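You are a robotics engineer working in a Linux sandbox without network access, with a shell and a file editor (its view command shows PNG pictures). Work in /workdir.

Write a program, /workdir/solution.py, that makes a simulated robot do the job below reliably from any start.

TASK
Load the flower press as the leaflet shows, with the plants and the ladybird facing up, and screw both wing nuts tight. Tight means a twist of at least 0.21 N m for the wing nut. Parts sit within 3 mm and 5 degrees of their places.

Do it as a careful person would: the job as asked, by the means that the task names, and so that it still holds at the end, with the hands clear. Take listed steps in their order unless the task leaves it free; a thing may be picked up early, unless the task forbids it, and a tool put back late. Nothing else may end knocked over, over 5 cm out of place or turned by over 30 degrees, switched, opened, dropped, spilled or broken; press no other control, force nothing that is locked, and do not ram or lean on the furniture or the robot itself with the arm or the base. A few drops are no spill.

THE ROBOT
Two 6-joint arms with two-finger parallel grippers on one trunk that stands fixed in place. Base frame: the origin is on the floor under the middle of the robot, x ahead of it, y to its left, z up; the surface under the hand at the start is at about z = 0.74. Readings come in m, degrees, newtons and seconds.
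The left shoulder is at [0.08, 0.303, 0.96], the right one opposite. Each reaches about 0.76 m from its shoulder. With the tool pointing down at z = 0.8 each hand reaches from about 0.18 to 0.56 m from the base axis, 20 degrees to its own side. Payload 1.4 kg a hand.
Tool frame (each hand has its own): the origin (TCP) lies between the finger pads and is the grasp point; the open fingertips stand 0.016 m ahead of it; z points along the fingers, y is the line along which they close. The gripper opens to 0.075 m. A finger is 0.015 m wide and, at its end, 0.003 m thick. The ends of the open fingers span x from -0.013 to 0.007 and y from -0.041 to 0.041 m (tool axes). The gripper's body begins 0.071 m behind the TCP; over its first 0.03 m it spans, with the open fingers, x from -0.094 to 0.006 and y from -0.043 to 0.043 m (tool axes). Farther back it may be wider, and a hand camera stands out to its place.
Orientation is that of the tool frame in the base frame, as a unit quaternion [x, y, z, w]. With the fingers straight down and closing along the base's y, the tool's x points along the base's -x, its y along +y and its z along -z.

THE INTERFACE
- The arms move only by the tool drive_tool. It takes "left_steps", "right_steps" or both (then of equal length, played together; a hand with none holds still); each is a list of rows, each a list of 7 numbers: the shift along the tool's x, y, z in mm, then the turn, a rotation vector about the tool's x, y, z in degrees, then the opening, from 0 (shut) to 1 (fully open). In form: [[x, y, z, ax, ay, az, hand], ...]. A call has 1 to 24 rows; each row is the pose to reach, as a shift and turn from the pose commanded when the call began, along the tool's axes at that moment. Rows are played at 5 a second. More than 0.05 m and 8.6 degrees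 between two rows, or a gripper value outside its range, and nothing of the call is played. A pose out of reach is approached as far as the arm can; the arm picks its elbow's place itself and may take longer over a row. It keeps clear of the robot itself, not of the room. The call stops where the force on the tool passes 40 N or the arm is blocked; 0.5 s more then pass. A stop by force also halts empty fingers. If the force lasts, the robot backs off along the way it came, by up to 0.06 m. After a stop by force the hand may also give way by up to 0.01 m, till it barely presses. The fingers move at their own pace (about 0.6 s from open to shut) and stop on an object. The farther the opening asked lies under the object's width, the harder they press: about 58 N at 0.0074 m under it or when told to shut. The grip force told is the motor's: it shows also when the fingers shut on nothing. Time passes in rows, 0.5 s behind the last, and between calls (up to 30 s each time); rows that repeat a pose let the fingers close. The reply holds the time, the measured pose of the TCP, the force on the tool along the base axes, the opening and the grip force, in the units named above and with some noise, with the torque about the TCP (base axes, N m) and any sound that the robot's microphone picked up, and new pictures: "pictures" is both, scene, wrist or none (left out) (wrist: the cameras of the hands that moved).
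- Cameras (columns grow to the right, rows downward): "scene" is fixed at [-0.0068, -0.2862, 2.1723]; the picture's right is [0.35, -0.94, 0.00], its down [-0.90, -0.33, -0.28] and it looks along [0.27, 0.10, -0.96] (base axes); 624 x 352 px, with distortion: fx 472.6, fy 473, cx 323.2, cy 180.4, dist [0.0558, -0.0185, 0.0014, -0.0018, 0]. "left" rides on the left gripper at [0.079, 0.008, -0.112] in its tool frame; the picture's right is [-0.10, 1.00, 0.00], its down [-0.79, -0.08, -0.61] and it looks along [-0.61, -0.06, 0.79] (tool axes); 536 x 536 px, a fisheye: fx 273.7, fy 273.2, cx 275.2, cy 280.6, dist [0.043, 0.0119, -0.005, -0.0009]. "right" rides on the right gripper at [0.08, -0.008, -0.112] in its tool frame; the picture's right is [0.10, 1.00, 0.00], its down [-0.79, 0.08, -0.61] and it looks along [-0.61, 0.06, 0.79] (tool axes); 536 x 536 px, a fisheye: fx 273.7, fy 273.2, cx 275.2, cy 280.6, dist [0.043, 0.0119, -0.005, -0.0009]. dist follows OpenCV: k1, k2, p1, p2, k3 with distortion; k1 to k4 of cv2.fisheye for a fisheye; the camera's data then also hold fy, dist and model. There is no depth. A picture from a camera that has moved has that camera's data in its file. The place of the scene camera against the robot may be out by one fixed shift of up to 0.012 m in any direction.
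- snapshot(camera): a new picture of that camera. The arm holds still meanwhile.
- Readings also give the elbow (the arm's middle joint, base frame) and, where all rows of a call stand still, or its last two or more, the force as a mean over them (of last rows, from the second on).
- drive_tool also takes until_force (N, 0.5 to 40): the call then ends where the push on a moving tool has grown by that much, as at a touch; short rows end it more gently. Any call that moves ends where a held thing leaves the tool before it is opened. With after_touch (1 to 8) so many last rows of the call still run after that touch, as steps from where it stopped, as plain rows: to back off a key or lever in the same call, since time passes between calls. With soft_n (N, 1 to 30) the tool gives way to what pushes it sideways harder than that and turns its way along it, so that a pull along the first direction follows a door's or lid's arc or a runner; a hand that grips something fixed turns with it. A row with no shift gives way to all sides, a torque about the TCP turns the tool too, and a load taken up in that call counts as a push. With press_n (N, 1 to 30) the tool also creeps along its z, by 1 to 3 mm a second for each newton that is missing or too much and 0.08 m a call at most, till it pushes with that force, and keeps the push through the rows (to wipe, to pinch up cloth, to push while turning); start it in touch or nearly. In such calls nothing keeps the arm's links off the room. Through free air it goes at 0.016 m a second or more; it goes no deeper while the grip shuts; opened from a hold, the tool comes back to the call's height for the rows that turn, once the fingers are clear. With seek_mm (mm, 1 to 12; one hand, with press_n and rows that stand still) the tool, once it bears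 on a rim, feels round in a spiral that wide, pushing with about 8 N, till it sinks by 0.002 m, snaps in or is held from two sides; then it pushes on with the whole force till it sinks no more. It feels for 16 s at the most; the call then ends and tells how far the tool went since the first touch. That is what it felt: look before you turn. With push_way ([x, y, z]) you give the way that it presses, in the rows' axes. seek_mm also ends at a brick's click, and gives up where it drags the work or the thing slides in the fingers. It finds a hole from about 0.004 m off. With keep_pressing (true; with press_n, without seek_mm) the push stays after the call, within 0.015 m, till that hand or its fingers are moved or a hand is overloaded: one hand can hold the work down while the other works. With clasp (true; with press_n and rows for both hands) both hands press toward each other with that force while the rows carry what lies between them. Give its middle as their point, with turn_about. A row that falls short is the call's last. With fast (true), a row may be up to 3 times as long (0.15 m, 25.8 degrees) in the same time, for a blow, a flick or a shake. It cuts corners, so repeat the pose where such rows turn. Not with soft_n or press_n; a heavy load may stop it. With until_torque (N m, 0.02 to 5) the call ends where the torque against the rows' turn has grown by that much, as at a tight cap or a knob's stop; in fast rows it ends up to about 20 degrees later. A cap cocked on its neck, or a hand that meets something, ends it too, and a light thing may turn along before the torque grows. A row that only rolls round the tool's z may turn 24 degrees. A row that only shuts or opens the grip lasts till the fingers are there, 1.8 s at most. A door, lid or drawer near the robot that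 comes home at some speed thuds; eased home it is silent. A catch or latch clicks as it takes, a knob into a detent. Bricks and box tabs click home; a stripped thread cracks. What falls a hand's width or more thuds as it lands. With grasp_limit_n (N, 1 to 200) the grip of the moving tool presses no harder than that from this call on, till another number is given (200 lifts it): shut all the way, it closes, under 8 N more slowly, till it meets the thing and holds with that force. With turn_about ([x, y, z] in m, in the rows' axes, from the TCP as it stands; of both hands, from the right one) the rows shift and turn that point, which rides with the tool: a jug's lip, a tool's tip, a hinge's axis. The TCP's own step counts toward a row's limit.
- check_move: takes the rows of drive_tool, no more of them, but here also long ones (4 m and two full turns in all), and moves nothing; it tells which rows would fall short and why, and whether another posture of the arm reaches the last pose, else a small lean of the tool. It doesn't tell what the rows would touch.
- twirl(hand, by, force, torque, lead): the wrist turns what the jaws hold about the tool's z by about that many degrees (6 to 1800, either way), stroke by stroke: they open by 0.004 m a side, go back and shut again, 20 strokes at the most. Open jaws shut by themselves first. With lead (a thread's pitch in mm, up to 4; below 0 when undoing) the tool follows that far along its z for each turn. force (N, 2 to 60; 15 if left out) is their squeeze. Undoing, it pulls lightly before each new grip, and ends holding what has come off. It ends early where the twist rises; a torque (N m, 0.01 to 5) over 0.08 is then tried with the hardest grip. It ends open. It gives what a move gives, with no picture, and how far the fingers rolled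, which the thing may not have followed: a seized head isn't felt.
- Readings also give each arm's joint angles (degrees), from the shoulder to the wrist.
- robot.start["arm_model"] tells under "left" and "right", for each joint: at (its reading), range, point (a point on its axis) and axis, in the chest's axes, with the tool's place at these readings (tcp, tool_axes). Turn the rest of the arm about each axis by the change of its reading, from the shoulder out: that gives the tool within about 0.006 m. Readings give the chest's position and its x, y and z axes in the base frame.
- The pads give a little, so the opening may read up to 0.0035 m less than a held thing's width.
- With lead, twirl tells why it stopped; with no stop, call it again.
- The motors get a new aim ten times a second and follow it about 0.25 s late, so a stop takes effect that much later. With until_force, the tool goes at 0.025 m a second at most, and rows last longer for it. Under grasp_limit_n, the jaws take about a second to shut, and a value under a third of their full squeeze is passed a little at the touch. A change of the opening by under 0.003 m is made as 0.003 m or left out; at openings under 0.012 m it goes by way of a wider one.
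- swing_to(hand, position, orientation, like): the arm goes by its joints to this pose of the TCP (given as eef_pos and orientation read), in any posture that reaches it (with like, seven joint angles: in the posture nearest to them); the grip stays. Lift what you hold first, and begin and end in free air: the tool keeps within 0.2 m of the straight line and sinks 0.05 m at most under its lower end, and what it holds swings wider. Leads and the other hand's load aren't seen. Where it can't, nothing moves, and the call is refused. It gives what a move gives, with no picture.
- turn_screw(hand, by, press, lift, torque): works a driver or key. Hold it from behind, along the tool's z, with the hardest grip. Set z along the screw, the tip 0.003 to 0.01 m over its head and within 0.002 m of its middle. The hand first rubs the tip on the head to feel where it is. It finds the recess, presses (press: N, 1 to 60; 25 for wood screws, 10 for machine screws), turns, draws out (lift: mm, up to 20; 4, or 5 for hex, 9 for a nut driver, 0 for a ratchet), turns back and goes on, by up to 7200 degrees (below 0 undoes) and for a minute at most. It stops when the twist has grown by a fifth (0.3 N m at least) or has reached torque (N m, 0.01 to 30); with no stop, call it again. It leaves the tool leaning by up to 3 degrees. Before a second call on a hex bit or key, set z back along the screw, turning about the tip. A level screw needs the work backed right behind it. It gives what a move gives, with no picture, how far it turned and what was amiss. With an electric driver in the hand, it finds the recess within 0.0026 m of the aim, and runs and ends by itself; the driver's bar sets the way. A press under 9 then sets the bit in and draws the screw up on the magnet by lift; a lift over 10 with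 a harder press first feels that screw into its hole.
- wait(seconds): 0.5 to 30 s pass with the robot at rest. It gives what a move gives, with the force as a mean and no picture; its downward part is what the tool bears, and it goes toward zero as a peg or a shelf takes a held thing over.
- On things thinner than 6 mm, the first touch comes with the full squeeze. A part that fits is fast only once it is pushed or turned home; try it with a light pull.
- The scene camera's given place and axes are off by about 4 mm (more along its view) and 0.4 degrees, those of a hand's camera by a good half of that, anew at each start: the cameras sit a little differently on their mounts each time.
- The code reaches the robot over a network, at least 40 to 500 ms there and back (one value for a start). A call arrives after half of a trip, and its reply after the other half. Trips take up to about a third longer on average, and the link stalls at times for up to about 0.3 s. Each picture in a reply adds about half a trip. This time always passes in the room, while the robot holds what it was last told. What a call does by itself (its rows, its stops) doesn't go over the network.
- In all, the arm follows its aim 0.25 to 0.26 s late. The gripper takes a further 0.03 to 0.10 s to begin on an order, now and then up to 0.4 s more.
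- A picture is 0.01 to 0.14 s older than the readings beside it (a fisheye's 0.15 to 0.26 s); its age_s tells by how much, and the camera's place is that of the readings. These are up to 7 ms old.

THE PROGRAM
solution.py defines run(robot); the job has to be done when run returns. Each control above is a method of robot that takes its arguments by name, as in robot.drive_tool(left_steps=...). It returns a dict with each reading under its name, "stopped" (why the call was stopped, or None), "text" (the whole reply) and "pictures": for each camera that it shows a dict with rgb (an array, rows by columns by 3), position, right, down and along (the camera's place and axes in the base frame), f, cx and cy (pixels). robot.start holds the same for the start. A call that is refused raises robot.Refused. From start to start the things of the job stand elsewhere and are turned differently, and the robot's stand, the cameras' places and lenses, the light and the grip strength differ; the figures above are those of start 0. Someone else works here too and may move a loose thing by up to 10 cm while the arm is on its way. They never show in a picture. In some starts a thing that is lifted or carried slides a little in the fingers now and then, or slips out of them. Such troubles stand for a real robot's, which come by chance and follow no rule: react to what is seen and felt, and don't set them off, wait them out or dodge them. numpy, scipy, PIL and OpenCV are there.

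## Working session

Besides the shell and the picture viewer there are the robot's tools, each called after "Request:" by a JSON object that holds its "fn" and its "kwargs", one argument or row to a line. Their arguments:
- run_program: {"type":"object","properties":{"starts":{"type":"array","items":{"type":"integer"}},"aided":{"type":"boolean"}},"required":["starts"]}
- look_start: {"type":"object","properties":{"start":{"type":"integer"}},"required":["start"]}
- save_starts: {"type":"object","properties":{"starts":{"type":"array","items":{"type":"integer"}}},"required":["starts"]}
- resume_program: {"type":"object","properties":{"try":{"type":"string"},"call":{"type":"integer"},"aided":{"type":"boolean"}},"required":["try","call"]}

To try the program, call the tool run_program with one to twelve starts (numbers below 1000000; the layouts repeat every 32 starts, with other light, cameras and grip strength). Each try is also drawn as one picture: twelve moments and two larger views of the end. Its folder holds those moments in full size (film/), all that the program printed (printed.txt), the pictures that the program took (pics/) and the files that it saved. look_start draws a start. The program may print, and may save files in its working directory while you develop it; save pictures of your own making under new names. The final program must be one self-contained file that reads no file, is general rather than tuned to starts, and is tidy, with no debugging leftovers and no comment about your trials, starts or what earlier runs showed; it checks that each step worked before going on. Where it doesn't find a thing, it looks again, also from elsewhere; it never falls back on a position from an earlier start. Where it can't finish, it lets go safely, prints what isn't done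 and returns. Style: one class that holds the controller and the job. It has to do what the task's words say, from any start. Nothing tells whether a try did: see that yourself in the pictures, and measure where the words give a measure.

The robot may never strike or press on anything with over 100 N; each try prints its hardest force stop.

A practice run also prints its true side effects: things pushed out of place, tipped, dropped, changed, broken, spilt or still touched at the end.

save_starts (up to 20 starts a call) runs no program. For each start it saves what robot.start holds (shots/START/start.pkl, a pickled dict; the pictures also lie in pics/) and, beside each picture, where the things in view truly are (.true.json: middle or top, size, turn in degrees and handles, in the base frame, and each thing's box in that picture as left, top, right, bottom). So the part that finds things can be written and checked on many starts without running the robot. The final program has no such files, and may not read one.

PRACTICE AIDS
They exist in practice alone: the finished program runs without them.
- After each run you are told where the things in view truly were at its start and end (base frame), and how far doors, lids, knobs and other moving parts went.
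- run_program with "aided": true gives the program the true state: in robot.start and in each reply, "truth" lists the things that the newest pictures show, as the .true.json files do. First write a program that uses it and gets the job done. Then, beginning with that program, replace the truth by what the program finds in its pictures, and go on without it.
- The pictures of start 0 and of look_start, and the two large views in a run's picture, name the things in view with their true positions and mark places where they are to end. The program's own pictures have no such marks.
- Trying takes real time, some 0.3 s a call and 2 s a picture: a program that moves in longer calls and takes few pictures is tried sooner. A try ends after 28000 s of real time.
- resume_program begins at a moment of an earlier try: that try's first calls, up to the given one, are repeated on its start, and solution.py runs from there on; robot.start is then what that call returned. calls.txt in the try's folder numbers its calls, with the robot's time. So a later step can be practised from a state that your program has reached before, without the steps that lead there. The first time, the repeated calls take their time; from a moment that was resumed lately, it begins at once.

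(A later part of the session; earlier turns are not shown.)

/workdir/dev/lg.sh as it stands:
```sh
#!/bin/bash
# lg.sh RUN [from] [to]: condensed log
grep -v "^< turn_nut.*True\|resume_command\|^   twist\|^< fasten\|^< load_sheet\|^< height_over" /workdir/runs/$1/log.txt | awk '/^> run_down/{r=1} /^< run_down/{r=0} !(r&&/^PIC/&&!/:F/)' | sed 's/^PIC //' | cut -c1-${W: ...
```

```bash
cd /workdir && cat src/c_control.py
```

```text
# What the pictures calibrate: per joint an offset, a sag per N m, a play and a slowly changing rest;
# the camera's mount; a shift of the whole arm and the most that the elbow yields to it;
# then x, y and heading of each slab that lies still.
OFFSET, SAG, PLAY, DRIFT, MOUNT = (slice(6 * k, 6 * k + 6) for k in range(5))
SHIFT, YIELD, FIRST_SLAB, SLAB_SLOTS = slice(30, 33), 33, 34, 10
DRIFT_SIGMA = 0.1
USUAL_TORQUES = gravity_torques(np.array([0.0, 45, 85, 50, 90, 0]))
# How far a joint lands from its aim when it is made to take a small step.
STEP_SCATTER = np.array([0.07, 0.3, 0.25, 0.18, 0.3, 0.2])


class FlowerPress:
    """The right arm's controller and the job that it does."""

    def __init__(self, robot):
        self.robot = robot
        self.reply = robot.start
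        self.joints = read_joints(robot.start)
        self.command = forward(self.joints)
        self.grip = 1.0
        self.slack = np.zeros(6)
        # How far each joint stays behind its command, going down and going up.
        self.lag = np.array([[-0.35, -1.5, -0.8, -0.45, -0.7, -0.45], [0.35, 1.0, 0.7, 0.55, 0.7, 0.6]])
        picture = robot.start["pictures"]["right"]
        axes = Rotation.from_matrix(np.array([picture["right"], picture["down"], picture["along"]]).T)
        self.told_mount = inverse(self.command) @ pose(axes.as_matrix(), picture["position"])
        sigma = np.r_[1, 2, 3, 3.5, 2, 3.5, 0, 0.15, 0.2, 0.5, 1, 0, 0.1, 0.04, 0.04, 0.06, 0.1, 0.1,
                      [DRIFT_SIGMA] * 6, [0.005] * 3, [0.0015] * 3, [0.005] * 3, 1.2, [0] * 3 * SLAB_SLOTS]
        # The offsets turn the hand but hardly move it in the middle of its range: the shift makes up for them.
        coupling = np.eye(len(sigma))
        middle = backward(pose(DOWN, (0.35, -0.3, 0.9)))
        coupling[SHIFT, OFFSET] = -jacobian(lambda q: forward(q)[:3, 3], middle, 1e-3)[1]
        self.covariance = coupling @ np.diag(sigma ** 2) @ coupling.T
        self.state = np.zeros(len(sigma))
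        self.state[SHIFT], self.state[YIELD] = (0, 0, 0.004), 11.5
        self.state[SAG] = 0, 0.15, 0.1, 0.3, 0.3, 0
        self.state[PLAY] = -0.1, -0.03, -0.03, -0.03, -0.08, -0.04
        self.grey = np.array([-0.02, -0.02])
        self.view = None
        self.slabs = []
        self.base = None
        self.stack = []
        self.held = None
        self.nuts = []
        self.fitted = {}
        self.rests = []
        self.table_corners = ()
        self.leaflet_foot = np.inf
        self.turned = 0
        self.facing = 0
        self.adrift = False
        self.stroke_miss = np.zeros(3)

    # ------------------------------------------------------------ where the hand truly is

    def joint_error(self, q, state):
        return (state[OFFSET] + state[SAG] * (gravity_torques(q) - USUAL_TORQUES)
                + state[PLAY] * self.slack + state[DRIFT])

    @staticmethod
    def arm_shift(T, state, shifted=False):
        """The arm's shift at a pose that has it or not; it fades as the elbow straightens."""
        span, most = arm_span(T), np.radians(state[YIELD]) / 2
        length = np.linalg.norm(span)
        along = state[SHIFT] @ span / length
        half_bend = np.arccos(min(1, length * np.cos(most * shifted) / ARM_LENGTH)) + np.sign(along) * most * shifted
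        return state[SHIFT] * np.clip(ARM_LENGTH * most * np.sin(half_bend) / max(abs(along), 1e-6), 0, 1)

    def tool(self, q=None, state=None):
        q = self.joints if q is None else q
        state = self.state if state is None else state
        T = forward(q + self.joint_error(q, state))
        return shift(*self.arm_shift(T, state)) @ T

    def mount(self, state=None):
        return self.told_mount @ twist((self.state if state is None else state)[MOUNT])

    def camera(self, state=None):
        return self.tool(state=state) @ self.mount(state)

    def joints_for(self, T):
        """The readings at which the tool is truly at T, or None."""
        true = backward(shift(*-self.arm_shift(T, self.state, shifted=True)) @ T)
        if true is None or np.linalg.norm(arm_span(T)) > ARM_LENGTH - 0.001:
            return None
        return true - self.joint_error(true - self.joint_error(true, self.state), self.state)

    def margin(self, T):
        return joint_margin(self.joints_for(T))

    # ------------------------------------------------------------ moving

    def take_reply(self, reply):
        before = self.joints
        self.reply, self.joints = reply, read_joints(reply)
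        moved = self.joints - before
        self.slack = np.clip(self.slack + np.where(abs(moved) > 0.06, moved, 0) / 0.15, -1, 1)
        kept = np.exp(-np.linalg.norm(moved) / 40 - 0.02)
        self.state[DRIFT] *= kept
        self.covariance[DRIFT] *= kept
        self.covariance[:, DRIFT] *= kept
        self.covariance[DRIFT, DRIFT] += np.eye(6) * DRIFT_SIGMA ** 2 * (1 - kept ** 2)

    def play(self, commands, grip=None, picture=False, **options):
        """Plays commanded tool poses as rows; tells whether they all ran."""
        grips = np.broadcast_to(self.grip if grip is None else grip, len(commands))
        self.grip = float(grips[-1])
        for first in range(0, len(commands), 24):
            part = commands[first:first + 24]
            steps = [untwist(inverse(self.command) @ T) for T in part]
            rows = [[*map(float, 1000 * step[3:]), *map(float, np.degrees(step[:3])), float(opening)]
                    for step, opening in zip(steps, grips[first:])]
            wanted = picture and first + 24 >= len(commands)
            self.take_reply(self.robot.drive_tool(right_steps=rows, pictures="wrist" if wanted else "none", **options))
            self.command = part[-1]
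            if self.reply["stopped"]:
                self.command, self.adrift = forward(self.joints), True
                return False
        return True

    def resume_command(self):
        """After a stop the commanded pose is known only roughly: names it anew, in free air."""
        T = self.command @ shift(z=-0.005)
        try:
            self.take_reply(self.robot.swing_to(hand="right", position=T[:3, 3].tolist(),
                                                orientation=Rotation.from_matrix(T[:3, :3]).as_quat().tolist()))
        except self.robot.Refused:
            return
        self.command, self.adrift = T, bool(self.reply["stopped"])

    def path(self, start, end, step):
        """Joint waypoints: a straight line over short ways, else a swing at evenly changing height."""
        a, b = forward(start)[:3, 3], forward(end)[:3, 3]
        distance = np.linalg.norm(b - a)
        count = int(np.ceil(max(distance / step, abs(end - start).max() / min(5.0, 400 * step), 1)))
        waypoints = []
        for share in np.arange(1, count) / count:
            q = start + share * (end - start)
            T = forward(q)
            axes = slice(0, 3) if distance < 0.15 else slice(2, 3)
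            T[axes, 3] = (a + share * (b - a))[axes]
            straight = backward(T)
            waypoints.append(straight if joint_margin(straight) > 0 and abs(straight - q).max() < 30 else q)
        return waypoints + [end]

    def pressing(self, q, force):
        """How far the commands must lie beyond joint angles q for the fingertips to press down with a force."""
        slope = jacobian(lambda q: transform(forward(q), [-0.005, 0, FINGERTIP])[2:], q, 1e-3)[1][0]
        return -force * np.degrees(slope) / STIFFNESS

    def follow(self, waypoints, rest=3, learn=True, press=0.0, **options):
        """Drives through joint waypoints, each joint's command leading it by what friction and pressing take."""
        steps = np.diff([self.joints, *waypoints], axis=0)
        lean, commands, last = np.zeros(6), [], self.command
        for q, step, force in zip(waypoints, steps, np.broadcast_to(press, len(steps))):
            lean = np.clip(lean + step / 0.08, -1, 1)
            aim = q + self.lag.mean(0) + lean * (self.lag[1] - self.lag[0]) / 2 + (force and self.pressing(q, force))
            aim = np.clip(aim, JOINT_LOW - [0, 0, 4, 0, 0, 0], JOINT_HIGH)
            gap = untwist(inverse(last) @ forward(aim))
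            longest_turn = 20 if options.get("fast") else 8.5
            parts = int(max(np.linalg.norm(gap[3:]) / 0.045, np.degrees(np.linalg.norm(gap[:3])) / longest_turn)) + 1
            commands += [last @ twist(gap * k / parts) for k in range(1, parts + 1)]
            last = commands[-1]
        done = self.play(commands + [last] * rest, **options)
        if done and learn and rest >= 3 and not np.any(press):
            for j in np.flatnonzero((abs(lean) == 1) & (abs(steps[-3:].sum(0)) > 0.4)):
                way = int(lean[j] > 0)
                self.lag[way, j] += 0.25 * np.clip(aim[j] - self.joints[j] - self.lag[way, j], -0.8, 0.8)
        return done

    def move(self, *targets, step=0.025, **options):
        """Moves the tool through true poses, step metres a row."""
        waypoints = [self.joints]
        for T in targets:
            q = self.joints_for(T)
            if joint_margin(q) < 0:
                raise RuntimeError("a place is out of the hand's reach")
            waypoints += self.path(waypoints[-1], q, step)
        return self.follow(waypoints[1:], **options)

    def best_step(self, misfit):
        """The step of the fewest joints that removes a misfit of the tool's pose, and that misfit's size.

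        Joints stick and then jump, so each one that moves brings an error of its own.
        """
        error, J = jacobian(lambda q: misfit(self.tool(q)), self.joints, 1e-3)
        best, cost = np.zeros(6), np.inf
        for chosen in itertools.product((False, True), repeat=6):
            A = J * chosen
            step = -np.linalg.solve(A.T @ A + 0.02 * np.eye(6), A.T @ error)
            expected = ((error + A @ step) ** 2).sum() + ((A * STEP_SCATTER) ** 2).sum() * 0.3 + 0.02 * step @ step
            if any(chosen) and expected < cost and joint_margin(self.joints + step) > 0:
                best, cost = step, expected
        return best, np.linalg.norm(error)

    def settle(self, misfit, tries=8):
        """Nudges the joints until misfit, a vector in units of its tolerances, is under 1."""
        urge = np.zeros(6)
        for _ in range(tries):
            step, size = self.best_step(misfit)
            if size < 1:
                return True
            before = self.joints
            urge = np.where(urge * step > 0, urge, 0)
            self.follow([self.joints + step + urge], learn=False)
            stuck = (step != 0) & (abs(self.joints - before) < 0.3 * abs(step))
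            urge = np.where(stuck, urge + 0.2 * np.sign(step), 0)
        return np.linalg.norm(misfit(self.tool())) < 1

    def reach(self, T, across=0.0015, height=0.002, turn=2.0, tries=6, **options):
        """Moves to a true pose and works off what the friction leaves."""
        def misfit(tool):
            error = untwist(inverse(T) @ tool)
            return np.r_[np.degrees(error[:3]) / turn, (tool[:3, 3] - T[:3, 3]) / [across, across, height]]

        self.move(T, **options)
        return self.settle(misfit, tries)

    def lower_onto(self, T, across=0.0015, beyond=0.0):
        """Lines up just over T and comes down to it, or a little beyond if the table lets the hand."""
        self.reach(shift(z=0.005) @ T, across, 0.002, 3, step=0.005)
        T = shift(z=-beyond) @ T
        for _ in range(3):
            before = self.tool()[2, 3]
            self.move(T, step=0.002, learn=False)
            if self.tool()[2, 3] < T[2, 3] + 0.0007:
                return
            if self.tool()[2, 3] > before - 0.0003:
                break
        self.follow([self.joints], rest=1)

    def set_grip(self, opening, force=None, rows=4):
        options = {} if force is None else {"grasp_limit_n": force}
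        self.play([self.command] * rows, grip=min(1.0, opening / FULL_OPENING), **options)
        return self.reply["right_width"]

    # ------------------------------------------------------------ finding slabs

    def slab_pose(self, slab, state=None):
        x, y, angle = (self.state if state is None else state)[slab.slot:slab.slot + 3]
        return pose(rot("z", angle) @ slab.lean, (x, y, slab.height))

    def place_slab(self, slab, T, sigma=0.01, turn=6.0):
        """Takes a slab to lie at about T, forgetting what was known of it."""
        if not any(other is slab for other in self.slabs):
            used = [other.slot for other in self.slabs]
            slab.slot = next(k for k in range(FIRST_SLAB, len(self.state), 3) if k not in used)
            self.slabs.append(slab)
        slab.height, slab.lean = T[2, 3], rot("z", -heading(T)) @ T[:3, :3]
        own = slice(slab.slot, slab.slot + 3)
        self.state[own] = T[0, 3], T[1, 3], heading(T)
        self.covariance[own] = 0
        self.covariance[:, own] = 0
        self.covariance[own, own] = np.diag([sigma, sigma, turn]) ** 2

    def forget(self, slab):
        self.slabs = [other for other in self.slabs if other is not slab]

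    def expect(self, slab):
        """A slab's expected pose in the camera's frame and that pose's derivative by the state."""
        T = inverse(self.camera()) @ self.slab_pose(slab)
        columns = [*range(FIRST_SLAB), *range(slab.slot, slab.slot + 3)]
        _, J = jacobian(lambda state: untwist(inverse(self.camera(state) @ T) @ self.slab_pose(slab, state)),
                        self.state, 1e-5, columns)
        return T, J

    def compare(self, slab, fit):
        """How unlikely a fitted pose is for a slab, with the Kalman gain and what it applies to."""
        expected, J = self.expect(slab)
        floor = pose_doubt([0.4, 0.4, 0.05], [1.5e-4, 1.5e-4, 3e-4])
        weight = np.linalg.solve(2 * np.eye(6) + fit.information @ floor, fit.information)
        weight = np.linalg.solve(np.eye(6) + weight @ J @ self.covariance @ J.T, weight)
        error = untwist(inverse(expected) @ fit.pose)
        return error @ weight @ error, self.covariance @ J.T @ weight, error, J

    def absorb(self, slab, fit):
        """Learns from a fit; an unlikely one may mean that the slab was moved. A sheet aslant only takes the pose."""
        if not slab.flat:
            self.place_slab(slab, self.view.camera @ fit.pose, 0.003, 2.0)
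            return True
        fit.surprise, gain, error, J = self.compare(slab, fit)
        if fit.surprise > 20 and fit.score > 0.85:
            self.place_slab(slab, self.slab_pose(slab), 0.006, 4.0)
            fit.surprise, gain, error, J = self.compare(slab, fit)
        if fit.surprise > 40:
            return False
        self.state += gain @ error
        self.covariance -= gain @ J @ self.covariance
        self.covariance = (self.covariance + self.covariance.T) / 2
        self.view.camera = self.camera()
        return True

    def fit_slab(self, kind, T, doubt, reaches, below=0.0, facing=0):
        """Fits a slab near the pose T in the camera's frame; None where too little of it shows."""
        view, top = self.view, THICKNESS[kind]
        face = face_colour(view, T, top)
        if face is None:
            return None
        colour = face[0] if np.linalg.norm(face[0] - COLOUR[kind]) < COLOUR_SPREAD else np.array(COLOUR[kind])

        def model(eye, fine):
            edges = slab_outline(eye, -below, top, fine, view.focal[0])
            if fine and kind == "base":
                edges += bolt_outline(eye, -HOLE_X, top) + bolt_outline(eye, HOLE_X, top)
            elif fine and not below:
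                edges += hole_outlines(top)
            elif facing and below:
                edges = [np.c_[edge[:, :9], np.maximum(edge[:, 9], 1)] for edge in edges]
            if facing and (fine or below):
                edges += leaf_outlines(top, facing)
            return edges

        likeness = colour_likeness(view, colour)
        fit = fit_edges(view, T, doubt, model, likeness, reaches)
        slide = slide_to_bolts(view, fit.pose @ shift(z=-below), below + top, likeness) if below and not facing else 0
        if abs(slide) > 0.0012:
            fit = fit_edges(view, fit.pose @ shift(slide), doubt, model, None, ())
        face = face_colour(view, fit.pose, top)
        if face is None or fit.seen.sum() < 36:
            return None
        inner = fit.seen & (abs(fit.edges[:, 0]) < LENGTH / 2 - 0.005) & (abs(fit.edges[:, 1]) < 0.01)
        fit.inner_score = fit.good[inner].sum() / max(inner.sum(), 14)
        fit.pattern = face[1]
        fit.valid = fit.score > 0.7 and np.linalg.norm(face[0] - COLOUR[kind]) < COLOUR_SPREAD
        return fit

    def measure(self, slab, loosely=False):
        """Fits a slab in the newest picture, starting from where it is expected."""
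        T, J = self.expect(slab)
        distance = np.linalg.norm(T[:3, 3])
        if distance > 0.45:
            return None
        doubt = J @ self.covariance @ J.T
        if loosely or not slab.flat:
            doubt += pose_doubt([4, 2, 1], [0.002, 0.002, 0.005])
        pixels = 3 * np.sqrt(doubt[3, 3] + doubt[4, 4] + doubt[2, 2] * 0.007) * self.view.focal[0] / distance
        reaches = [reach for reach in (12, 8, 5) if reach < 2 * pixels] + [3]
        doubt = 4 * doubt + pose_doubt(1.0, 0.001)
        if slab.kind == "base" and self.stack:
            return self.fit_stack(T, doubt, reaches)
        return self.fit_slab(slab.kind, T, doubt, reaches)

    def stack_height(self):
        return STACK_FOOT + sum(THICKNESS[kind] for kind in self.stack)

    def fit_stack(self, T, doubt, reaches):
        """Fits the loaded press: its top sheet first, then the bolts, on which that sheet has some play."""
        top = self.stack_height()
        lift = shift(z=top - THICKNESS[self.stack[-1]])
        sheet = self.fit_slab(self.stack[-1], T @ lift, doubt, reaches, lift[2, 3], self.facing)
        if sheet is None:
            return None
        lever = np.eye(6)
        lever[3, 1], lever[4, 0] = lift[2, 3], -lift[2, 3]
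        play = pose_doubt([0.01, 0.01, 0.4], [0.0006, 0.0006, 0.0001])
        information = lever.T @ np.linalg.solve(np.eye(6) + sheet.information @ play, sheet.information) @ lever

        def model(eye, fine):
            return bolt_outline(eye, -HOLE_X, top) + bolt_outline(eye, HOLE_X, top)

        fit = fit_edges(self.view, sheet.pose @ inverse(lift), np.linalg.inv(information + np.linalg.inv(doubt)),
                        model, None, ())
        fit.information = fit.information + information
        fit.inner_score = sheet.score if self.facing else fit.good.sum() / max(fit.seen.sum(), 14)
        fit.score, fit.pattern, fit.valid, fit.sheet = sheet.score, sheet.pattern, sheet.valid, sheet
        return fit

    def track(self, slab):
        """Whether the newest picture shows a slab where it is expected; None if that is out of view."""
        fit = slab.fit = self.measure(slab)
        if fit is not None and fit.valid and self.absorb(slab, fit):
            slab.misses = 0
            return True
        slab.misses += fit is not None
        return None if fit is None else False

    def wanted(self, kind):
        """How many slabs of a kind should be lying about."""
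        if kind == "base":
            return 1
        return LEAFLET[len(self.stack):].count(kind) - (self.held is not None and self.held.kind == kind)

    def discover(self):
        """Looks in the newest picture for the slabs that aren't known or weren't where they should be."""
        missing = [kind for kind in COLOUR
                   if sum(slab.kind == kind and not slab.misses for slab in self.slabs) < self.wanted(kind)]
        shown = {kind: self.stack[-1] if kind == "base" and self.stack else kind for kind in missing}
        sought = {(shown[kind], self.stack_height() if kind == "base" else STACK_FOOT) for kind in missing}
        sought |= {(kind, BOLT_TOP) for kind in missing if self.rests and LEAFLET[len(self.stack):][:1] == (kind,)}
        for target, height in [(None, STACK_FOOT)] * bool(missing) + sorted(sought):
            for T, colour in slab_candidates(self.view, COLOUR.get(target), height):
                kinds = [kind for kind in missing if np.linalg.norm(colour - COLOUR[shown[kind]]) < COLOUR_SPREAD
                         and sum(slab.kind == kind and not slab.misses for slab in self.slabs) < self.wanted(kind)]
                taken = any(slab.seen and np.linalg.norm(self.slab_pose(slab)[:2, 3] - T[:2, 3]) < 0.015
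                            for slab in self.slabs)
                backwards = self.base is not None and T[:2, 0] @ self.slab_pose(self.base)[:2, 0] < 0
                if height == BOLT_TOP:
                    if target in kinds and self.lies_on_press(T):
                        self.identify(T, [target], shown, BOLT_TOP - 0.006)
                elif kinds and not taken:
                    self.identify(T @ pose(rot("z", 180 * backwards)), kinds, shown, REST_HEIGHT)

    def identify(self, T, kinds, shown, sheet_height):
        """Tells by pattern and by holes or bolts which slab lies at T, and starts tracking it."""
        slab = SimpleNamespace(kind=None, flat=True, seen=True, misses=0)
        options = []
        for kind, turn in itertools.product(kinds, (0, 180) if self.facing else (0,)):
            slab.kind = kind
            self.place_slab(slab, T @ pose(rot("z", turn), (0, 0, 0 if kind == "base" else sheet_height)), 0.004, 3.0)
            fit = self.measure(slab, loosely=kind != "base")
            if fit is None or not fit.valid or fit.score < 0.8 or fit.inner_score < 0.6:
                continue
            if shown[kind] in ("daisy", "fern") or (shown[kind] == "ladybird") == (fit.pattern > 0.05):
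                merit = fit.score + fit.inner_score + 0.2 * (kind == "base" and bool(self.stack)) - 0.08 * bool(turn)
                options.append((merit, kind, fit))
        if not options:
            self.forget(slab)
            return
        _, slab.kind, slab.fit = max(options, key=lambda option: option[0])
        found = self.view.camera @ slab.fit.pose
        surprises = {}
        for height in (0,) if slab.kind == "base" else (REST_HEIGHT, 0):
            self.place_slab(slab, pose(rot("z", heading(found)), (*found[:2, 3], TABLE + height)), 0.03)
            surprises[height] = self.compare(slab, slab.fit)[0] + 3 * (height == 0 and slab.kind != "base")
        height = min(surprises, key=surprises.get)
        self.place_slab(slab, pose(rot("z", heading(found)), (*found[:2, 3], TABLE + height)), 0.03)
        slab.flat = surprises[height] < 30
        others = [other for other in self.slabs if other is not slab and other.kind == slab.kind]
        twin = any(other.seen and np.linalg.norm(self.slab_pose(other)[:2, 3] - found[:2, 3]) < 0.015 for other in others)
        if twin or not slab.flat and (slab.kind == "base" or not -0.004 < found[2, 3] - TABLE < 0.05 or tilt(found) > 40):
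            self.forget(slab)
            return
        self.absorb(slab, slab.fit)
        if len(others) >= self.wanted(slab.kind):
            self.forget(max(others, key=lambda other: other.misses))
        if slab.kind == "base":
            self.base = slab

    def look(self, search=False):
        """Takes a picture, once the arm is at rest, and measures all that it shows."""
        self.play([self.command] * 2, picture=True)
        self.study(search)

    def study(self, search):
        self.take_view()
        for slab in sorted(self.slabs, key=lambda slab: np.linalg.norm(self.expect(slab)[0][:3, 3])):
            slab.seen = self.track(slab)
        for nut in self.fitted.values():
            if nut.seen:
                found = self.view.camera @ nut.fit.pose
                nut.pose = pose(rot("z", heading(found)), found[:3, 3])
        if search:
            self.discover()
            self.spot_nuts()

    def take_view(self):
        """Prepares the newest picture, and measures and hides what is in the hand or on the bolts."""
        self.view = view = make_view(self.reply["pictures"]["right"], self.mount(), self.reply["right_width"])
        view.camera = self.camera()
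        view.grey = self.grey
        mark_brass(view)
        if self.held is not None:
            self.measure_held_nut() if self.held.kind == "nut" else self.measure_held_sheet()
        for nut in self.fitted.values():
            self.measure_fitted_nut(nut)
        view.grey = self.grey = table_grey(view, self.grey)

    def measure_held_sheet(self):
        """Measures how the sheet in the hand lies before the camera, and hides what it covers."""
        sheet, fits = self.held, []
        slips = [pose(rot("y", pitch), (x, 0, z)) for x in (0, -0.008, 0.008, -0.016, 0.016)
                 for pitch, z in ((0, 0), (0, -0.005), (-7, 0), (7, 0))]
        doubt = pose_doubt([3, 5, 1.5], [0.005, 0.002, 0.005])
        for slip, reaches in itertools.product(slips, ((4,), (12, 8, 5, 3))):
            for facing in (-1, 1) if sheet.kind == "ladybird" else (0,):
                fit = self.fit_slab(sheet.kind, sheet.in_camera @ slip, doubt, reaches, facing=facing)
                fits += [fit] if fit is not None and fit.valid else []
            if any(min(fit.score, fit.inner_score + 0.1) > 0.85 for fit in fits):
                break
        sheet.fit = max(fits, key=lambda fit: fit.score + 0.3 * fit.inner_score, default=None)
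        sheet.seen = sheet.fit is not None
        if sheet.seen:
            sheet.in_camera = sheet.fit.pose
        corners = [(x * LENGTH / 2, y * WIDTH / 2, z) for x in (-1, 1) for y in (-1, 1) for z in (0, THICKNESS[sheet.kind])]
        hide(self.view, transform(sheet.in_camera, corners), 3)
```

```bash
cd /workdir && W=220 dev/lg.sh 043_start191 | tail -50; cat runs/043_start191/printed.txt | tail -20
```

```text
1 c 2 t4 base:T(0.93,3) card:T(1.00,1) card:T(0.99,1) nut:T(1.00,62) B 581 -304 178
2 c 4 t10 base:T(0.97,3) card:T(0.96,6) fern:T(0.93,0) nut:T(0.97,75) B 582 -298 -179
3 c 6 t16 base:T(0.95,10) card:T(0.96,6) card:T(0.98,2) fern:T(1.00,1) nut:T(0.99,73) nut:T(0.91,81) B 580 -294 -179
4 c 8 t23 base:T(1.00,0) card:T(1.00,7) dais:T(0.95,1) nut:T(0.86,70) B 578 -293 -178
5 c 10 t31 base:T(0.88,3) card:T(0.99,15) fern:T(0.92,3) nut:T(0.91,80) B 583 -288 -179
6 c 12 t38 base:N card:T(0.99,13) dais:T(0.97,2) lady:T(0.98,1) B 582 -289 -178
< survey 12 None
> load_sheet 12 daisy
> carry_sheet 12 card  
   pick card (526.2 -59.9 752.0 | h114.47 rx0.00 ry-0.00) flat along -7 lean -10
7 c 14 t48 base:N card:T(0.96,10) dais:T(0.99,6) lady:T(0.99,11) B 578 -288 -178
< pick_sheet 22 True
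   low lean -10 miss -1.8 -0.4 6.9 
8 c 32 t90 base:T(0.96,8) card:T(0.99,4) card:T(1.00,2) nut:T(0.91,75) nut:T(0.94,75) B 578 -289 -178
< carry_sheet 32 None
   slide daisy (604.2 -22.0 752.0 | h114.63 rx0.00 ry-0.00) flat by [-98.18 -45.01] 0.045 0
9 c 34 t98 base:N dais:T(0.78,11) lady:T(0.95,2) B 578 -287 -178
10 c 45 t124 base:T(0.97,1) lady:T(1.00,1) dais:T(0.95,1) nut:T(0.91,84) B 578 -287 -178
   slide daisy (523.0 -59.4 752.0 | h114.93 rx0.00 ry-0.00) flat by [-25.39 -11.80] 0.045 0
11 c 47 t130 base:N lady:T(1.00,1) dais:T(1.00,1) B 578 -287 -178
12 c 54 t145 base:T(0.92,1) lady:T(1.00,1) dais:T(0.99,1) nut:T(0.92,85) B 578 -287 -178
   pick daisy (508.4 -67.0 752.0 | h114.95 rx0.00 ry-0.00) flat along 7 lean -10
13 c 57 t154 base:N lady:T(0.99,3) dais:T(0.97,10) B 577 -287 -178
< pick_sheet 66 True
14 c 69 t179 base:T(0.97,4) fern:T(1.00,3) lady:T(0.98,1) nut:T(0.89,80) dais:T(0.90,-1) B 577 -288 -178
15 c 71 t185 base:N card:T(1.00,1) fern:T(1.00,0) lady:T(0.97,4) dais:T(0.96,-1) B 577 -289 -178
16 c 88 t219 base:T(1.00,2) fern:T(1.00,5) lady:T(0.99,2) nut:T(0.88,79) dais:T(0.95,-1) B 577 -289 -178
17 c 90 t224 base:N card:T(1.00,2) fern:T(1.00,1) lady:T(0.98,4) dais:T(0.97,-1) B 577 -289 -178
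< thread_sheet 104 True
19 c 107 t257 base:T(0.99,3) card:T(1.00,2) fern:T(1.00,1) lady:T(0.97,1) B 577 -288 -178
< sits_on_press 107 True
> load_sheet 107 card
   pick card (544.5 -523.9 752.0 | h94.64 rx0.00 ry-0.00) flat along 7 lean -10
20 c 109 t263 base:N card:T(0.99,6) fern:T(0.99,1) B 577 -288 -178
< pick_sheet 115 True
21 c 117 t282 base:T(1.00,1) fern:T(0.99,2) card:T(1.00,3) card:T(0.95,-1) B 577 -288 -178
22 c 119 t287 base:N fern:T(0.99,2) lady:T(0.99,3) card:T(0.96,-1) B 577 -288 -178
> put_away 132
   low lean -2 miss 3.4 0.4 5.9 
24 c 142 t338 base:T(0.93,1) lady:T(0.99,2) card:T(0.99,6) B 577 -288 -178
< put_away 142 None
    nut (423.6 -146.8 747.1 | h178.2 tilt 93.2 roll 7.1) True 0
    nut (577.9 -378.3 746.7 | h-76.7 tilt 88.9 roll -1.1) True 0
    base (577.1 -288.2 740.0 | h-178.06 rx0.00 ry-0.00)
    fern (634.5 -516.0 752.0 | h94.86 rx0.00 ry-0.00)
    ladybird (684.1 15.5 752.0 | h114.94 rx0.00 ry-0.00)
    card (437.1 -358.3 740.0 | h-89.34 rx0.00 ry-0.00)
    card (530.0 -61.8 752.0 | h113.76 rx0.00 ry-0.00)
   off [-0.56 -1.34  3.16  3.59 -0.02 -3.73] sag [ 0.00  0.25  0.31  0.28  0.89  0.00] play [-0.07 -0.04 -0.04 -0.02 -0.08 -0.02] 
   mount [-0.24  0.47  0.10  2.28 -1.50 -4.61] +- [ 0.11  0.18  0.22  0.66  0.77  0.70] shift [ 32.01   5.44   2.70] yield 11.6 lag [-0.14 -1.67 -0.96 -0.65 -0.50 -0.43] [ 0.27  1.40  0.56  0.50  0.55  0.43]
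Not done: a place is out of the hand's reach. 1 of 5 sheets are loaded and 0 of 2 wing nuts are tight.
1 143 24 606 s
```

```bash
cd /workdir && cat src/e_sheets.py
```

```text
    # ------------------------------------------------------------ keeping clear

    def press_boxes(self):
        T = self.slab_pose(self.base)
        boxes = [(T, LENGTH / 2, WIDTH / 2, TABLE + self.stack_height())]
        for side in (-1, 1):
            radius, top = (WING_SPAN / 2, BOLT_TOP + 0.012) if side in self.fitted else (0.005, BOLT_TOP)
            boxes.append((T @ shift(side * HOLE_X), radius, radius, TABLE + top))
        return boxes

    def obstacles(self, spare=None, racks=True):
        """Boxes round all that stands on the table, but for one thing."""
        boxes = [] if spare is self.base else self.press_boxes()
        for slab in self.slabs:
            if slab is not spare and slab is not self.base:
                boxes.append((self.slab_pose(slab), LENGTH / 2, WIDTH / 2, slab.height + THICKNESS[slab.kind]))
        for T in self.rests * racks:
            boxes += [(T @ shift(x), 0.005, 0.045, TABLE + REST_HEIGHT) for x in (-0.048, 0.048)]
            boxes.append((T, 0.048, 0.045, TABLE + 0.004))
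        for nut in self.nuts:
            if nut is not spare and not nut.misses:
                middle = transform(nut.pose, NUT_MIDDLE)
                boxes.append((pose(rot("z", heading(nut.pose)), (*middle[:2], 0)), WING_SPAN / 2, 0.01, middle[2] + 0.009))
        return boxes

    def clearance(self, T, opening, boxes):
        """How much room the hand has left, after an allowance that grows away from the fingertips."""
        local = hand_points(opening)
        points = transform(T, local)
        room = points[:, 2] - TABLE
        room = np.minimum(room, self.leaflet_foot + 0.65 * room - points[:, 0])
        for box in boxes:
            if np.linalg.norm(box[0][:2, 3] - T[:2, 3]) < 0.28:
                room = np.minimum(room, box_distance(box, points))
        return (room - 0.0005 - 0.06 * (FINGERTIP - local[:, 2])).min()

    def can_reach(self, T, opening, boxes):
        """Whether the hand can come down to T and work there."""
        return (self.margin(T) > 4 and self.margin(shift(z=0.02) @ T) > 1
                and self.clearance(shift(z=0.002) @ T, opening, boxes) > 0)

    def has_room(self, slab, T, room):
        """Whether a slab at T would lie on the table with so much room round it."""
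        points = transform(T, slab_points(17, room) + [0, 0, 0.001])
        return (self.on_table(points, -0.015 - room)
                and all(box_distance(box, points).min() > 0 for box in self.obstacles(slab)))

    def table_spots(self, boxes):
        """Points among the parts that have room round them and are easy to reach, the best first."""
        spots = np.array([(x, y, TABLE) for x in np.arange(0.24, 0.56, 0.02) for y in np.arange(-0.6, -0.03, 0.02)
                          if self.on_table((x, y), 0.015)])
        room = np.min([box_distance(box, spots) for box in boxes], axis=0)
        merit = np.minimum(room, 0.07) - 0.3 * abs(reach_of(spots.T) - 0.36)
        return [spots[k] for k in np.argsort(-merit) if room[k] > 0.03]

    def raised(self, T, height):
        """T lifted by height and, where the arm can't reach that, drawn toward the robot as well."""
        inward = ARM_FOOT - T[:3, 3]
        inward = inward * [1, 1, 0] / np.hypot(*inward[:2])
        for share in np.arange(0, 2, 0.125):
            lifted = shift(*(height * (share * inward + [0, 0, 1]))) @ T
            if self.margin(lifted) > 1:
                break
        return lifted

    def travel(self, T, height=0.085, **options):
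        """Goes to T with the TCP at least so high over the table on the way."""
        here = self.tool()
        stops = [self.raised(P, TABLE + height - P[2, 3]) for P in (here, T) if P[2, 3] < TABLE + height - 0.005]
        stops = [P for P in stops if self.margin(P) > 0]
        if self.adrift:
            if here[2, 3] < TABLE + height - 0.005 and stops:
                self.move(stops.pop(0), learn=False)
            self.resume_command()
        return self.move(*stops, T, rest=4, **options)

    def let_go(self, opening, height=0.03):
        self.set_grip(opening)
        self.held = None
        self.move(self.raised(self.tool(), height), step=0.008, rest=4)

    # ------------------------------------------------------------ sheets

    @staticmethod
    def sheet_grips(depth, rolls):
        """Tool poses in a sheet's frame that pinch its long edges, the plainest first, each with a cost."""
        grips = []
        for flip, along, pitch, roll in itertools.product((0, 180), (0, -0.015, 0.015, -0.03, 0.03),
                                                          (0, -10, 10, -20, 20, -30), rolls):
            R = rot("z", flip) @ rot("x", roll) @ rot("y", pitch) @ DOWN
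            tips = np.concatenate([TIP_CORNERS + [0, y, 0] for y in (-WIDTH / 2, WIDTH / 2)]) @ R.T
            position = np.array([along, 0, -depth]) - [*tips[:, :2].mean(0), tips[:, 2].min()]
            grips.append((abs(along) / 0.015 + abs(pitch) / 10 + abs(roll) / 2, pose(R, position)))
        return sorted(grips, key=lambda grip: grip[0])

    def over_press(self, in_sheet, turned, height, aside=0.0):
        """The tool pose that holds a sheet level over the press."""
        return self.slab_pose(self.base) @ pose(rot("z", turned), (0, aside, height)) @ in_sheet

    def lies_on_press(self, T):
        return (abs(transform(inverse(self.slab_pose(self.base)), T[:3, 3])[:2]) < [LENGTH / 2, WIDTH / 2]).all()

    def plan_sheet(self, sheet, T):
        """The best grip on a sheet at T that also serves at the press, and which way round it goes on."""
        if abs(T[2, 1]) > 0.07:
            return None
        boxes, best, lowest = self.obstacles(sheet), None, np.inf
        under = T[2, 3] - TABLE - abs(T[2, 1]) * WIDTH / 2 - self.lies_on_press(T) * (self.stack_height() + 0.001)
        rolls = (0, -3, 3, -6, 6) if under > 0.01 else (0,)
        for cost, grip in self.sheet_grips(min(0.007 if sheet.kind == "ladybird" else 0.009, under - 0.0002), rolls):
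            if cost >= lowest:
                break
            pick = T @ grip
            margin = min(self.margin(pick), self.margin(shift(z=0.015) @ pick) + 2)
            if margin < 4 or self.clearance(shift(z=0.002) @ pick, SHEET_OPENING, boxes) < 0:
                continue
            for turned in (0, 180):
                placing = min(self.margin(self.over_press(grip, turned, z)) for z in (0.015, BOLT_TOP + 0.02))
                strain = cost + max(0, 12 - margin) / 4 + max(0, 15 - placing) / 3
                total = strain + 8 * (sheet.kind != "card" and turned != self.turned)
                if placing > 4 and total < lowest:
                    best, lowest = SimpleNamespace(grip=grip, turned=turned, strain=strain), total
        return best

    def choose_way_round(self):
        """Picks the way round in which all the printed sheets can best go on, so that they lie alike."""
        costs = {0: 0.0, 180: 0.0}
        for self.turned, sheet in itertools.product(costs, self.slabs):
            if sheet.kind in ("daisy", "fern", "ladybird"):
                T = self.slab_pose(sheet)
                inward = (ARM_FOOT - T[:3, 3]) * [1, 1, 0]
                plan = self.plan_sheet(sheet, shift(*inward * max(0, 1 - 0.52 / np.linalg.norm(inward))) @ T)
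                costs[self.turned] += 0 if plan is None else plan.strain + 8 * (plan.turned != self.turned)
        self.turned = min(costs, key=costs.get)

    def pick_sheet(self, sheet, grip):
        """Pinches a sheet by its long edges and lifts it; tells whether it is in the hand."""
        self.travel(self.raised(self.slab_pose(sheet) @ grip, 0.035), grip=SHEET_OPENING / FULL_OPENING)
        self.look()
        T = self.slab_pose(sheet)
        self.forget(sheet)
        grasp = T @ grip
        if not sheet.seen or self.margin(grasp) < 1:
            return False
        self.reach(self.raised(grasp, 0.016 + abs(T[2, 1]) * WIDTH), 0.003, 0.004, 3, step=0.008)
        if transform(grasp, TIP_CORNERS)[:, 2].min() < TABLE + 0.001 or transform(grip, TIP_CORNERS)[:, 2].min() > -0.002:
            self.lower_onto(grasp, 0.002, 0.002)
        else:
            self.reach(grasp, 0.002, 0.0015, 2, step=0.005)
        if not WIDTH * abs(grip[1, 1]) - 0.004 < self.set_grip(0, SHEET_SQUEEZE, 7) < WIDTH + 0.004:
            self.let_go(SHEET_OPENING, 0.04)
            return False
        held = inverse(self.tool()) @ T
        sheet.in_camera, self.held = inverse(self.mount()) @ shift(y=inverse(grip)[1, 3] - held[1, 3]) @ held, sheet
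        self.move(self.raised(self.tool(), 0.045 if self.lies_on_press(T) else 0.03), step=0.006, rest=0)
        return True

    def holds_sheet(self):
        return abs(self.reply["right_width"] - WIDTH) < 0.005

    def sight_press(self, sheet, turned, attempt):
        """Measures the press past the held sheet, from farther and farther off if it isn't where it was."""
        in_sheet = inverse(self.mount() @ sheet.in_camera)
        for aside, height in ((0.06, 0.018), (0.07, 0.06), (0.13, 0.11), (0.2, 0.16)):
            views = [self.raised(self.over_press(in_sheet, turned, BOLT_TOP + 0.018, side * aside), height - 0.018)
                     for side in ((-1) ** attempt, -(-1) ** attempt)]
            if not attempt:
                views.sort(key=lambda T: np.linalg.norm(T[:3, 3] - self.tool()[:3, 3]) - min(self.margin(T), 10))
            for T in views:
                if self.margin(T) < 1:
                    continue
                base = self.base
                self.travel(T)
                self.look(search=True)
                if not self.holds_sheet():
                    return False
                if self.base.seen:
                    return self.base is base or self.sight_press(sheet, turned, attempt)
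        return False

    def thread_sheet(self, sheet, turned):
        """Lowers the held sheet over both bolts; tells whether they came through its holes."""
        def target(height):
            return shift(*spiral(attempt)) @ self.over_press(inverse(self.mount() @ sheet.in_camera), turned, height)

        def offsets(tool, height):
            held = self.mount() @ sheet.in_camera
            return transform(tool @ held, HOLES) - transform(target(height) @ held, HOLES)

        def misfit(height):
            return lambda tool: np.r_[(offsets(tool, height) / [0.0009, 0.0009, 0.004]).ravel(),
                                      (tool @ self.mount() @ sheet.in_camera)[2, 1] / 0.05]

        for attempt in range(12):
            if not self.sight_press(sheet, turned, attempt) or self.margin(target(BOLT_TOP + 0.015)) < 1:
                return False
            self.move(target(BOLT_TOP + 0.014), target(BOLT_TOP + 0.005), step=0.006)
            self.look()
            if (not self.holds_sheet() or (attempt > 2 and not sheet.seen)
                    or min(self.margin(target(height)) for height in (self.stack_height(), BOLT_TOP + 0.015)) < 1):
                return False
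            if sheet.seen or attempt:
                self.settle(misfit(BOLT_TOP + 0.004))
                for depth in (-0.001, 0.002, 0.005, 0.008):
                    self.move(target(BOLT_TOP - depth), step=0.001, learn=False)
                    if depth < 0:
                        self.settle(misfit(BOLT_TOP - depth), 2)
                    if offsets(self.tool(), BOLT_TOP)[:, 2].max() < -0.004:
                        below = -transform(inverse(self.mount() @ sheet.in_camera), hand_points(WIDTH))[:, 2].min()
                        self.move(target(self.stack_height() + max(below, 0) + 0.0005), step=0.003, learn=False,
                                  picture=True)
                        self.take_view()
                        if offsets(self.tool(), BOLT_TOP)[:, 2].max() < -0.004 or not self.holds_sheet():
                            return True
                        break
            self.move(target(BOLT_TOP + 0.015), step=0.004)
            self.place_slab(self.base, self.slab_pose(self.base), 0.001, 1.0)
        return False

    def is_perched(self, kind):
        """Whether the newest picture shows a sheet resting on a bolt's tip; if so, it is tracked from now on."""
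        sheet = SimpleNamespace(kind=kind, flat=False, seen=True, misses=0)
        drop = BOLT_TOP - self.stack_height() + THICKNESS[kind]
        for way in (0, -1, 1):
            aslant = pose(rot("y", way * np.degrees(drop / 2 / HOLE_X)), (0, 0, BOLT_TOP - 0.002 - abs(way) * drop / 3))
            self.place_slab(sheet, self.slab_pose(self.base) @ aslant, 0.004, 3.0)
            if (self.track(sheet) and sheet.fit.score > 0.88
                    and transform(self.slab_pose(sheet), HOLES)[:, 2].max() > TABLE + BOLT_TOP - 0.005):
                return True
        self.forget(sheet)
        return False

    def sits_on_press(self, kind):
        """Looks whether the press now has this sheet on top, flat and on both bolts."""
        self.stack.append(kind)
        self.place_slab(self.base, self.slab_pose(self.base), 0.003, 2.0)
        self.look()
        for turn in (0, 60, None):
            if self.base.seen and self.base.fit.score > 0.85 and self.base.fit.inner_score > 0.5:
                return True
            if self.is_perched(kind):
                break
            if turn is not None:
                self.watch(*self.slab_pose(self.base)[:2, 3], 0.2, turn)
            elif self.base.seen:
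                return True
        self.stack.pop()
        return False

    def load_sheet(self, kind):
        likely, failures = [], 0
        for _ in range(20):
            sheet = min(self.find_slabs(kind, *likely), key=lambda slab: slab.flat + self.slab_pose(slab)[1, 3])
            T = self.slab_pose(sheet)
            likely, plan = [T[:2, 3]], self.plan_sheet(sheet, T)
            if (plan is None or plan.strain > 7 or failures % 3 == 2) and self.free_sheet(sheet, plan is None, failures):
                failures += failures % 3 == 2 or plan is None
            elif plan is None:
                raise RuntimeError("the %s can't be got at" % NAMES[kind])
            elif not self.pick_sheet(sheet, plan.grip):
                failures += bool(sheet.seen)
            elif not self.thread_sheet(sheet, plan.turned) and self.holds_sheet():
                self.put_away()
                likely = [self.tool()[:2, 3]]
                self.find_press()
            else:
                likely = [self.tool()[:2, 3]]
                self.let_go(0.063, 0.04)
                if np.linalg.norm(likely[0] - self.slab_pose(self.base)[:2, 3]) < 0.045 and self.sits_on_press(kind):
                    return
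        raise RuntimeError("the %s couldn't be loaded" % NAMES[kind])

    def read_facing(self):
        """Finds which way the ladybird looks, so that the leaves round it can serve as marks."""
        scores = {-1: 0.0, 1: 0.0}
        for turn in (0, 40):
            self.find_press(turn)
            for self.facing in scores:
                fit = self.measure(self.base)
                scores[self.facing] += 0 if fit is None else fit.score
            self.facing = 0
        self.facing = max(scores, key=scores.get)

    # ------------------------------------------------------------ sheets that can't be pinched where they lie

    def slide_room(self, sheet, T, way):
        """How far a sheet at T can slide along a way without meeting anything or leaving its rack."""
        boxes, outline = self.obstacles(sheet), slab_points(17, 0.004) + [0, 0, 0.001]
        rails = [pose(a[:3, :3], (a + b)[:3, 3] / 2) for a in self.rests for b in self.rests
                 if np.linalg.norm(a[:2, 3] - b[:2, 3]) < 0.1]

        def overlap(length):
            points = transform(shift(*length * way) @ T, outline)
            return sum((box_distance(box, points) < 0).sum() for box in boxes)

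        def borne(length):
            ends = transform(T, [(-LENGTH / 2, 0, 0), (LENGTH / 2, 0, 0)]) + length * way
            if T[2, 3] < TABLE + REST_HEIGHT / 2:
                return self.on_table(ends.mean(0), 0)
            spans = [transform(inverse(rail), ends) for rail in rails]
            return any(span[:, 0].min() < -0.05 and span[:, 0].max() > 0.05 and abs(span[:, 1].mean()) < 0.026
                       for span in spans)

        length = 0.0
        while length < 0.2 and borne(length + 0.005) and overlap(length + 0.005) <= overlap(0):
            length += 0.005
        return length

    def plan_push(self, sheet, T, way, length, on_top):
        """Where the fingertips begin and end to push a sheet by its edge or drag it by its top, or None.

        Two fingers keep the sheet straight. Shut ones reach farther, and do for a short way.
        """
        edge = T[:3, 3] + way * (0.012 if on_top else -abs(way @ T[:3, :2]) @ [LENGTH / 2, WIDTH / 2])
        top = transform(self.slab_pose(sheet), transform(inverse(T), edge) + [0, 0, THICKNESS[sheet.kind]])[2]
        aside = np.cross([0, 0, 1], way)
        behind = np.degrees(np.arctan2(-way[1], -way[0]))
        opening = 0.045 if abs(way @ T[:3, 1]) > 0.5 else 0.03
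        options = [(opening, min(length, 0.07) if on_top else length, rot("z", behind + flip) @ rot("y", -lean))
                   for lean in range(0, 50, 5) for flip in (0, 180)]
        options += [(0.0, min(length, 0.06), rot("z", bearing(edge)) @ rot("y", -lean) @ rot("z", turn))
                    for lean in range(0, 65, 5) for turn in (0, 45, -45, 75, -75, 90, -90, 105, -105)]
        others, boxes = self.obstacles(sheet), self.obstacles()
        for opening, length, R in options:
            points = hand_points(opening, 25) @ (R @ DOWN).T
            height = max(top - 0.008 * (not on_top), TABLE + 0.0005) - points[:, 2].min()
            low = points[points[:, 2] < max(top - height, points[:, 2].min() + 0.001)]
            touch = edge - way * (low @ way).max() - aside * (low @ aside).mean()
            start, end = (pose(R @ DOWN, (*(touch + along * way)[:2], height)) for along in (-0.008, length))
            if (min(self.margin(start), self.margin(end), self.margin(shift(z=0.018) @ start) + 3) > 5
                    and self.clearance(shift(z=0.002) @ start, opening, boxes if sheet.flat else others) > 0
                    and all(self.clearance(shift(*share * length * way + [0, 0, 0.002]) @ start, opening, others) > 0
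                            for share in (0.3, 0.6, 1.05))):
                return SimpleNamespace(start=start, end=end, opening=opening, press=LIGHT_PRESS * on_top)
        return None

    def plan_slide(self, sheet, all_the_way, on_top=False):
        """The shortest slide that brings a sheet where it can be pinched well, or else the one that helps most."""
        T = self.slab_pose(sheet)
        on_rest = sheet.flat and sheet.height > TABLE + REST_HEIGHT / 2
        T = pose(rot("z", heading(T)), (*T[:2, 3], sheet.height if on_rest else TABLE))
        options = []
        for way, risk in ((T[:3, 1], 0), (-T[:3, 1], 0), (T[:3, 0], 10 * on_rest), (-T[:3, 0], 10 * on_rest)):
            room = self.slide_room(sheet, T, way)
            for length in np.unique(np.minimum(np.arange(0.025, 0.2, 0.015), room)) if room > 0.012 else ():
                plan = self.plan_sheet(sheet, shift(*way * (length - 0.008)) @ T)
                gain = abs(reach_of(T[:3, 3]) - 0.4) - abs(reach_of(T[:3, 3] + length * way) - 0.4)
                if plan is not None or (gain > 0.01 and not all_the_way):
                    strain = 40 - 100 * gain if plan is None else plan.strain
                    options.append((strain + risk + 40 * length, way, length))
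                if plan is not None and plan.strain < 2.5:
                    break
        for _, way, length in sorted(options, key=lambda option: option[0])[:8]:
            push = self.plan_push(sheet, T, way, length, on_top)
            if push is not None:
                return partial(self.slide_sheet, sheet, push)
        return None

    def slide_sheet(self, sheet, push):
        planned = self.slab_pose(sheet)
        self.travel(self.raised(push.start, 0.03), grip=push.opening / FULL_OPENING)
        self.look()
        moved = self.slab_pose(sheet)[:3, 3] - planned[:3, 3]
        start, end = shift(*moved[:2]) @ push.start, shift(*moved[:2]) @ push.end
        if sheet.seen is not False and np.linalg.norm(moved) < 0.01 and self.margin(start) > 1:
            self.reach(self.raised(start, 0.016), 0.003, 0.003, 3, step=0.008)
            self.reach(start, 0.003, 0.0015, 3, 0 if push.press else 3, step=0.005)
            self.move(end, step=0.005, learn=False, press=push.press)
            self.move(shift(*0.005 * (start - end)[:3, 3] / np.linalg.norm((start - end)[:3, 3])) @ end,
                      self.raised(end, 0.03), step=0.006, rest=0)
        self.forget(sheet)
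        self.watch(*(planned + end - start)[:2, 3], 0.22)

    def sheet_places(self, sheet):
        """Level poses on the racks and the table where a sheet has room and from which it can be loaded."""
        spots = [pose(rot("z", turn), spot) for spot in self.table_spots(self.obstacles(sheet))
                 for turn in (90, 0, 60, -60, 30, -30)]
        places = []
        for T in self.rests + spots:
            if (len(places) < 6 and all(np.linalg.norm(T[:2, 3] - other[:2, 3]) > 0.04 for other in places)
                    and self.has_room(sheet, T, 0.008)):
                plan = self.plan_sheet(sheet, T)
                places += [T] if plan is not None and plan.strain < 6 else []
        return places

    def laying_place(self, in_tool, places, boxes):
        """The tool pose that lays a sheet held like this in the first of some places that it can, or None."""
        roll = rot("x", -np.degrees(np.arctan(in_tool[1, 2] / in_tool[1, 1])))
        for goal, flip in itertools.product(places, (0, 180)):
            place = goal @ pose(rot("z", flip) @ roll, (0, 0, abs(roll[2, 1]) * WIDTH / 2)) @ inverse(in_tool)
            place = shift(z=max(0, TABLE - transform(place, TIP_CORNERS)[:, 2].min())) @ place
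            if self.margin(place) > 8 and self.can_reach(place, SHEET_OPENING, boxes):
                return place
        return None

    def lay_sheet(self, place):
        if self.travel(self.raised(place, 0.03), 0.11):
            self.lower_onto(place, 0.004)
        self.let_go(SHEET_OPENING)
        self.watch(*self.tool()[:2, 3], 0.22)

    def carry_sheet(self, sheet, grip, place):
        if self.pick_sheet(sheet, grip):
            self.lay_sheet(place)

    def plan_carry(self, sheet, boxes, skip=0):
        """Takes a sheet, however it lies and with any grip that is clear of some boxes, to a better place; or None."""
        T = self.slab_pose(sheet)
        places = [goal for goal in self.sheet_places(sheet)
                  if np.linalg.norm(goal[:2, 3] - T[:2, 3]) > 0.05 * (sheet.flat or skip > 0)]
        alongs = np.roll((0, 0.02, -0.02, 0.04, -0.04, 0.058, -0.058, 0.072, -0.072), -skip)
        for depth, along, lean, flip in itertools.product((0.008, 0.003, 0), alongs, (0, -15, 15, -30, 30, -42), (0, 180)):
            R = rot("z", heading(T) + flip) @ rot("y", lean) @ DOWN
            point, tips = transform(T, [along, 0, 0]), TIP_CORNERS @ R.T
            low = max(point[2] - abs(T[2, 1]) * WIDTH / 2 - depth, TABLE + 0.0002)
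            grasp = pose(R, (*(point - tips.mean(0))[:2], low - tips[:, 2].min()))
            if self.can_reach(grasp, SHEET_OPENING, boxes):
                place = self.laying_place(inverse(grasp) @ T, places, self.obstacles(sheet))
                if place is not None:
                    return partial(self.carry_sheet, sheet, inverse(T) @ grasp, place)
        return None

    def plan_clearing(self, sheet):
        """Sets aside another sheet without which this one could be got at; or None."""
        slabs, T = self.slabs, self.slab_pose(sheet)
        for other in slabs:
            there = self.slab_pose(other)
            if other is sheet or other is self.base or np.linalg.norm(there[:2, 3] - T[:2, 3]) > 0.13:
                continue
            self.forget(other)
            helps = self.plan_sheet(sheet, T) or self.plan_slide(sheet, True)
            self.slabs = slabs
            plan = helps and self.plan_sheet(other, there)
            if plan:
                places = [goal for goal in self.sheet_places(other) if goal[2, 3] < TABLE + REST_HEIGHT / 2]
                place = self.laying_place(inverse(plan.grip), places, self.obstacles(other))
                if place is not None:
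                    return partial(self.carry_sheet, other, plan.grip, place)
        return None

    def free_sheet(self, sheet, needed, failures):
        """Does one thing that makes a sheet easier to pinch, the gentlest that it can; tells whether it could."""
        ways = [partial(self.plan_slide, sheet, True), partial(self.plan_carry, sheet, self.obstacles(sheet), failures)]
        if sheet.flat == (failures % 4 == 3):
            ways.reverse()
        if needed:
            self.outline_parts()
            ways += [partial(self.plan_clearing, sheet), partial(self.plan_slide, sheet, False),
                     partial(self.plan_slide, sheet, False, True),
                     partial(self.plan_carry, sheet, self.press_boxes(), failures)]
        for way in ways:
            action = way()
            if action is not None:
                action()
                return True
        return False
```

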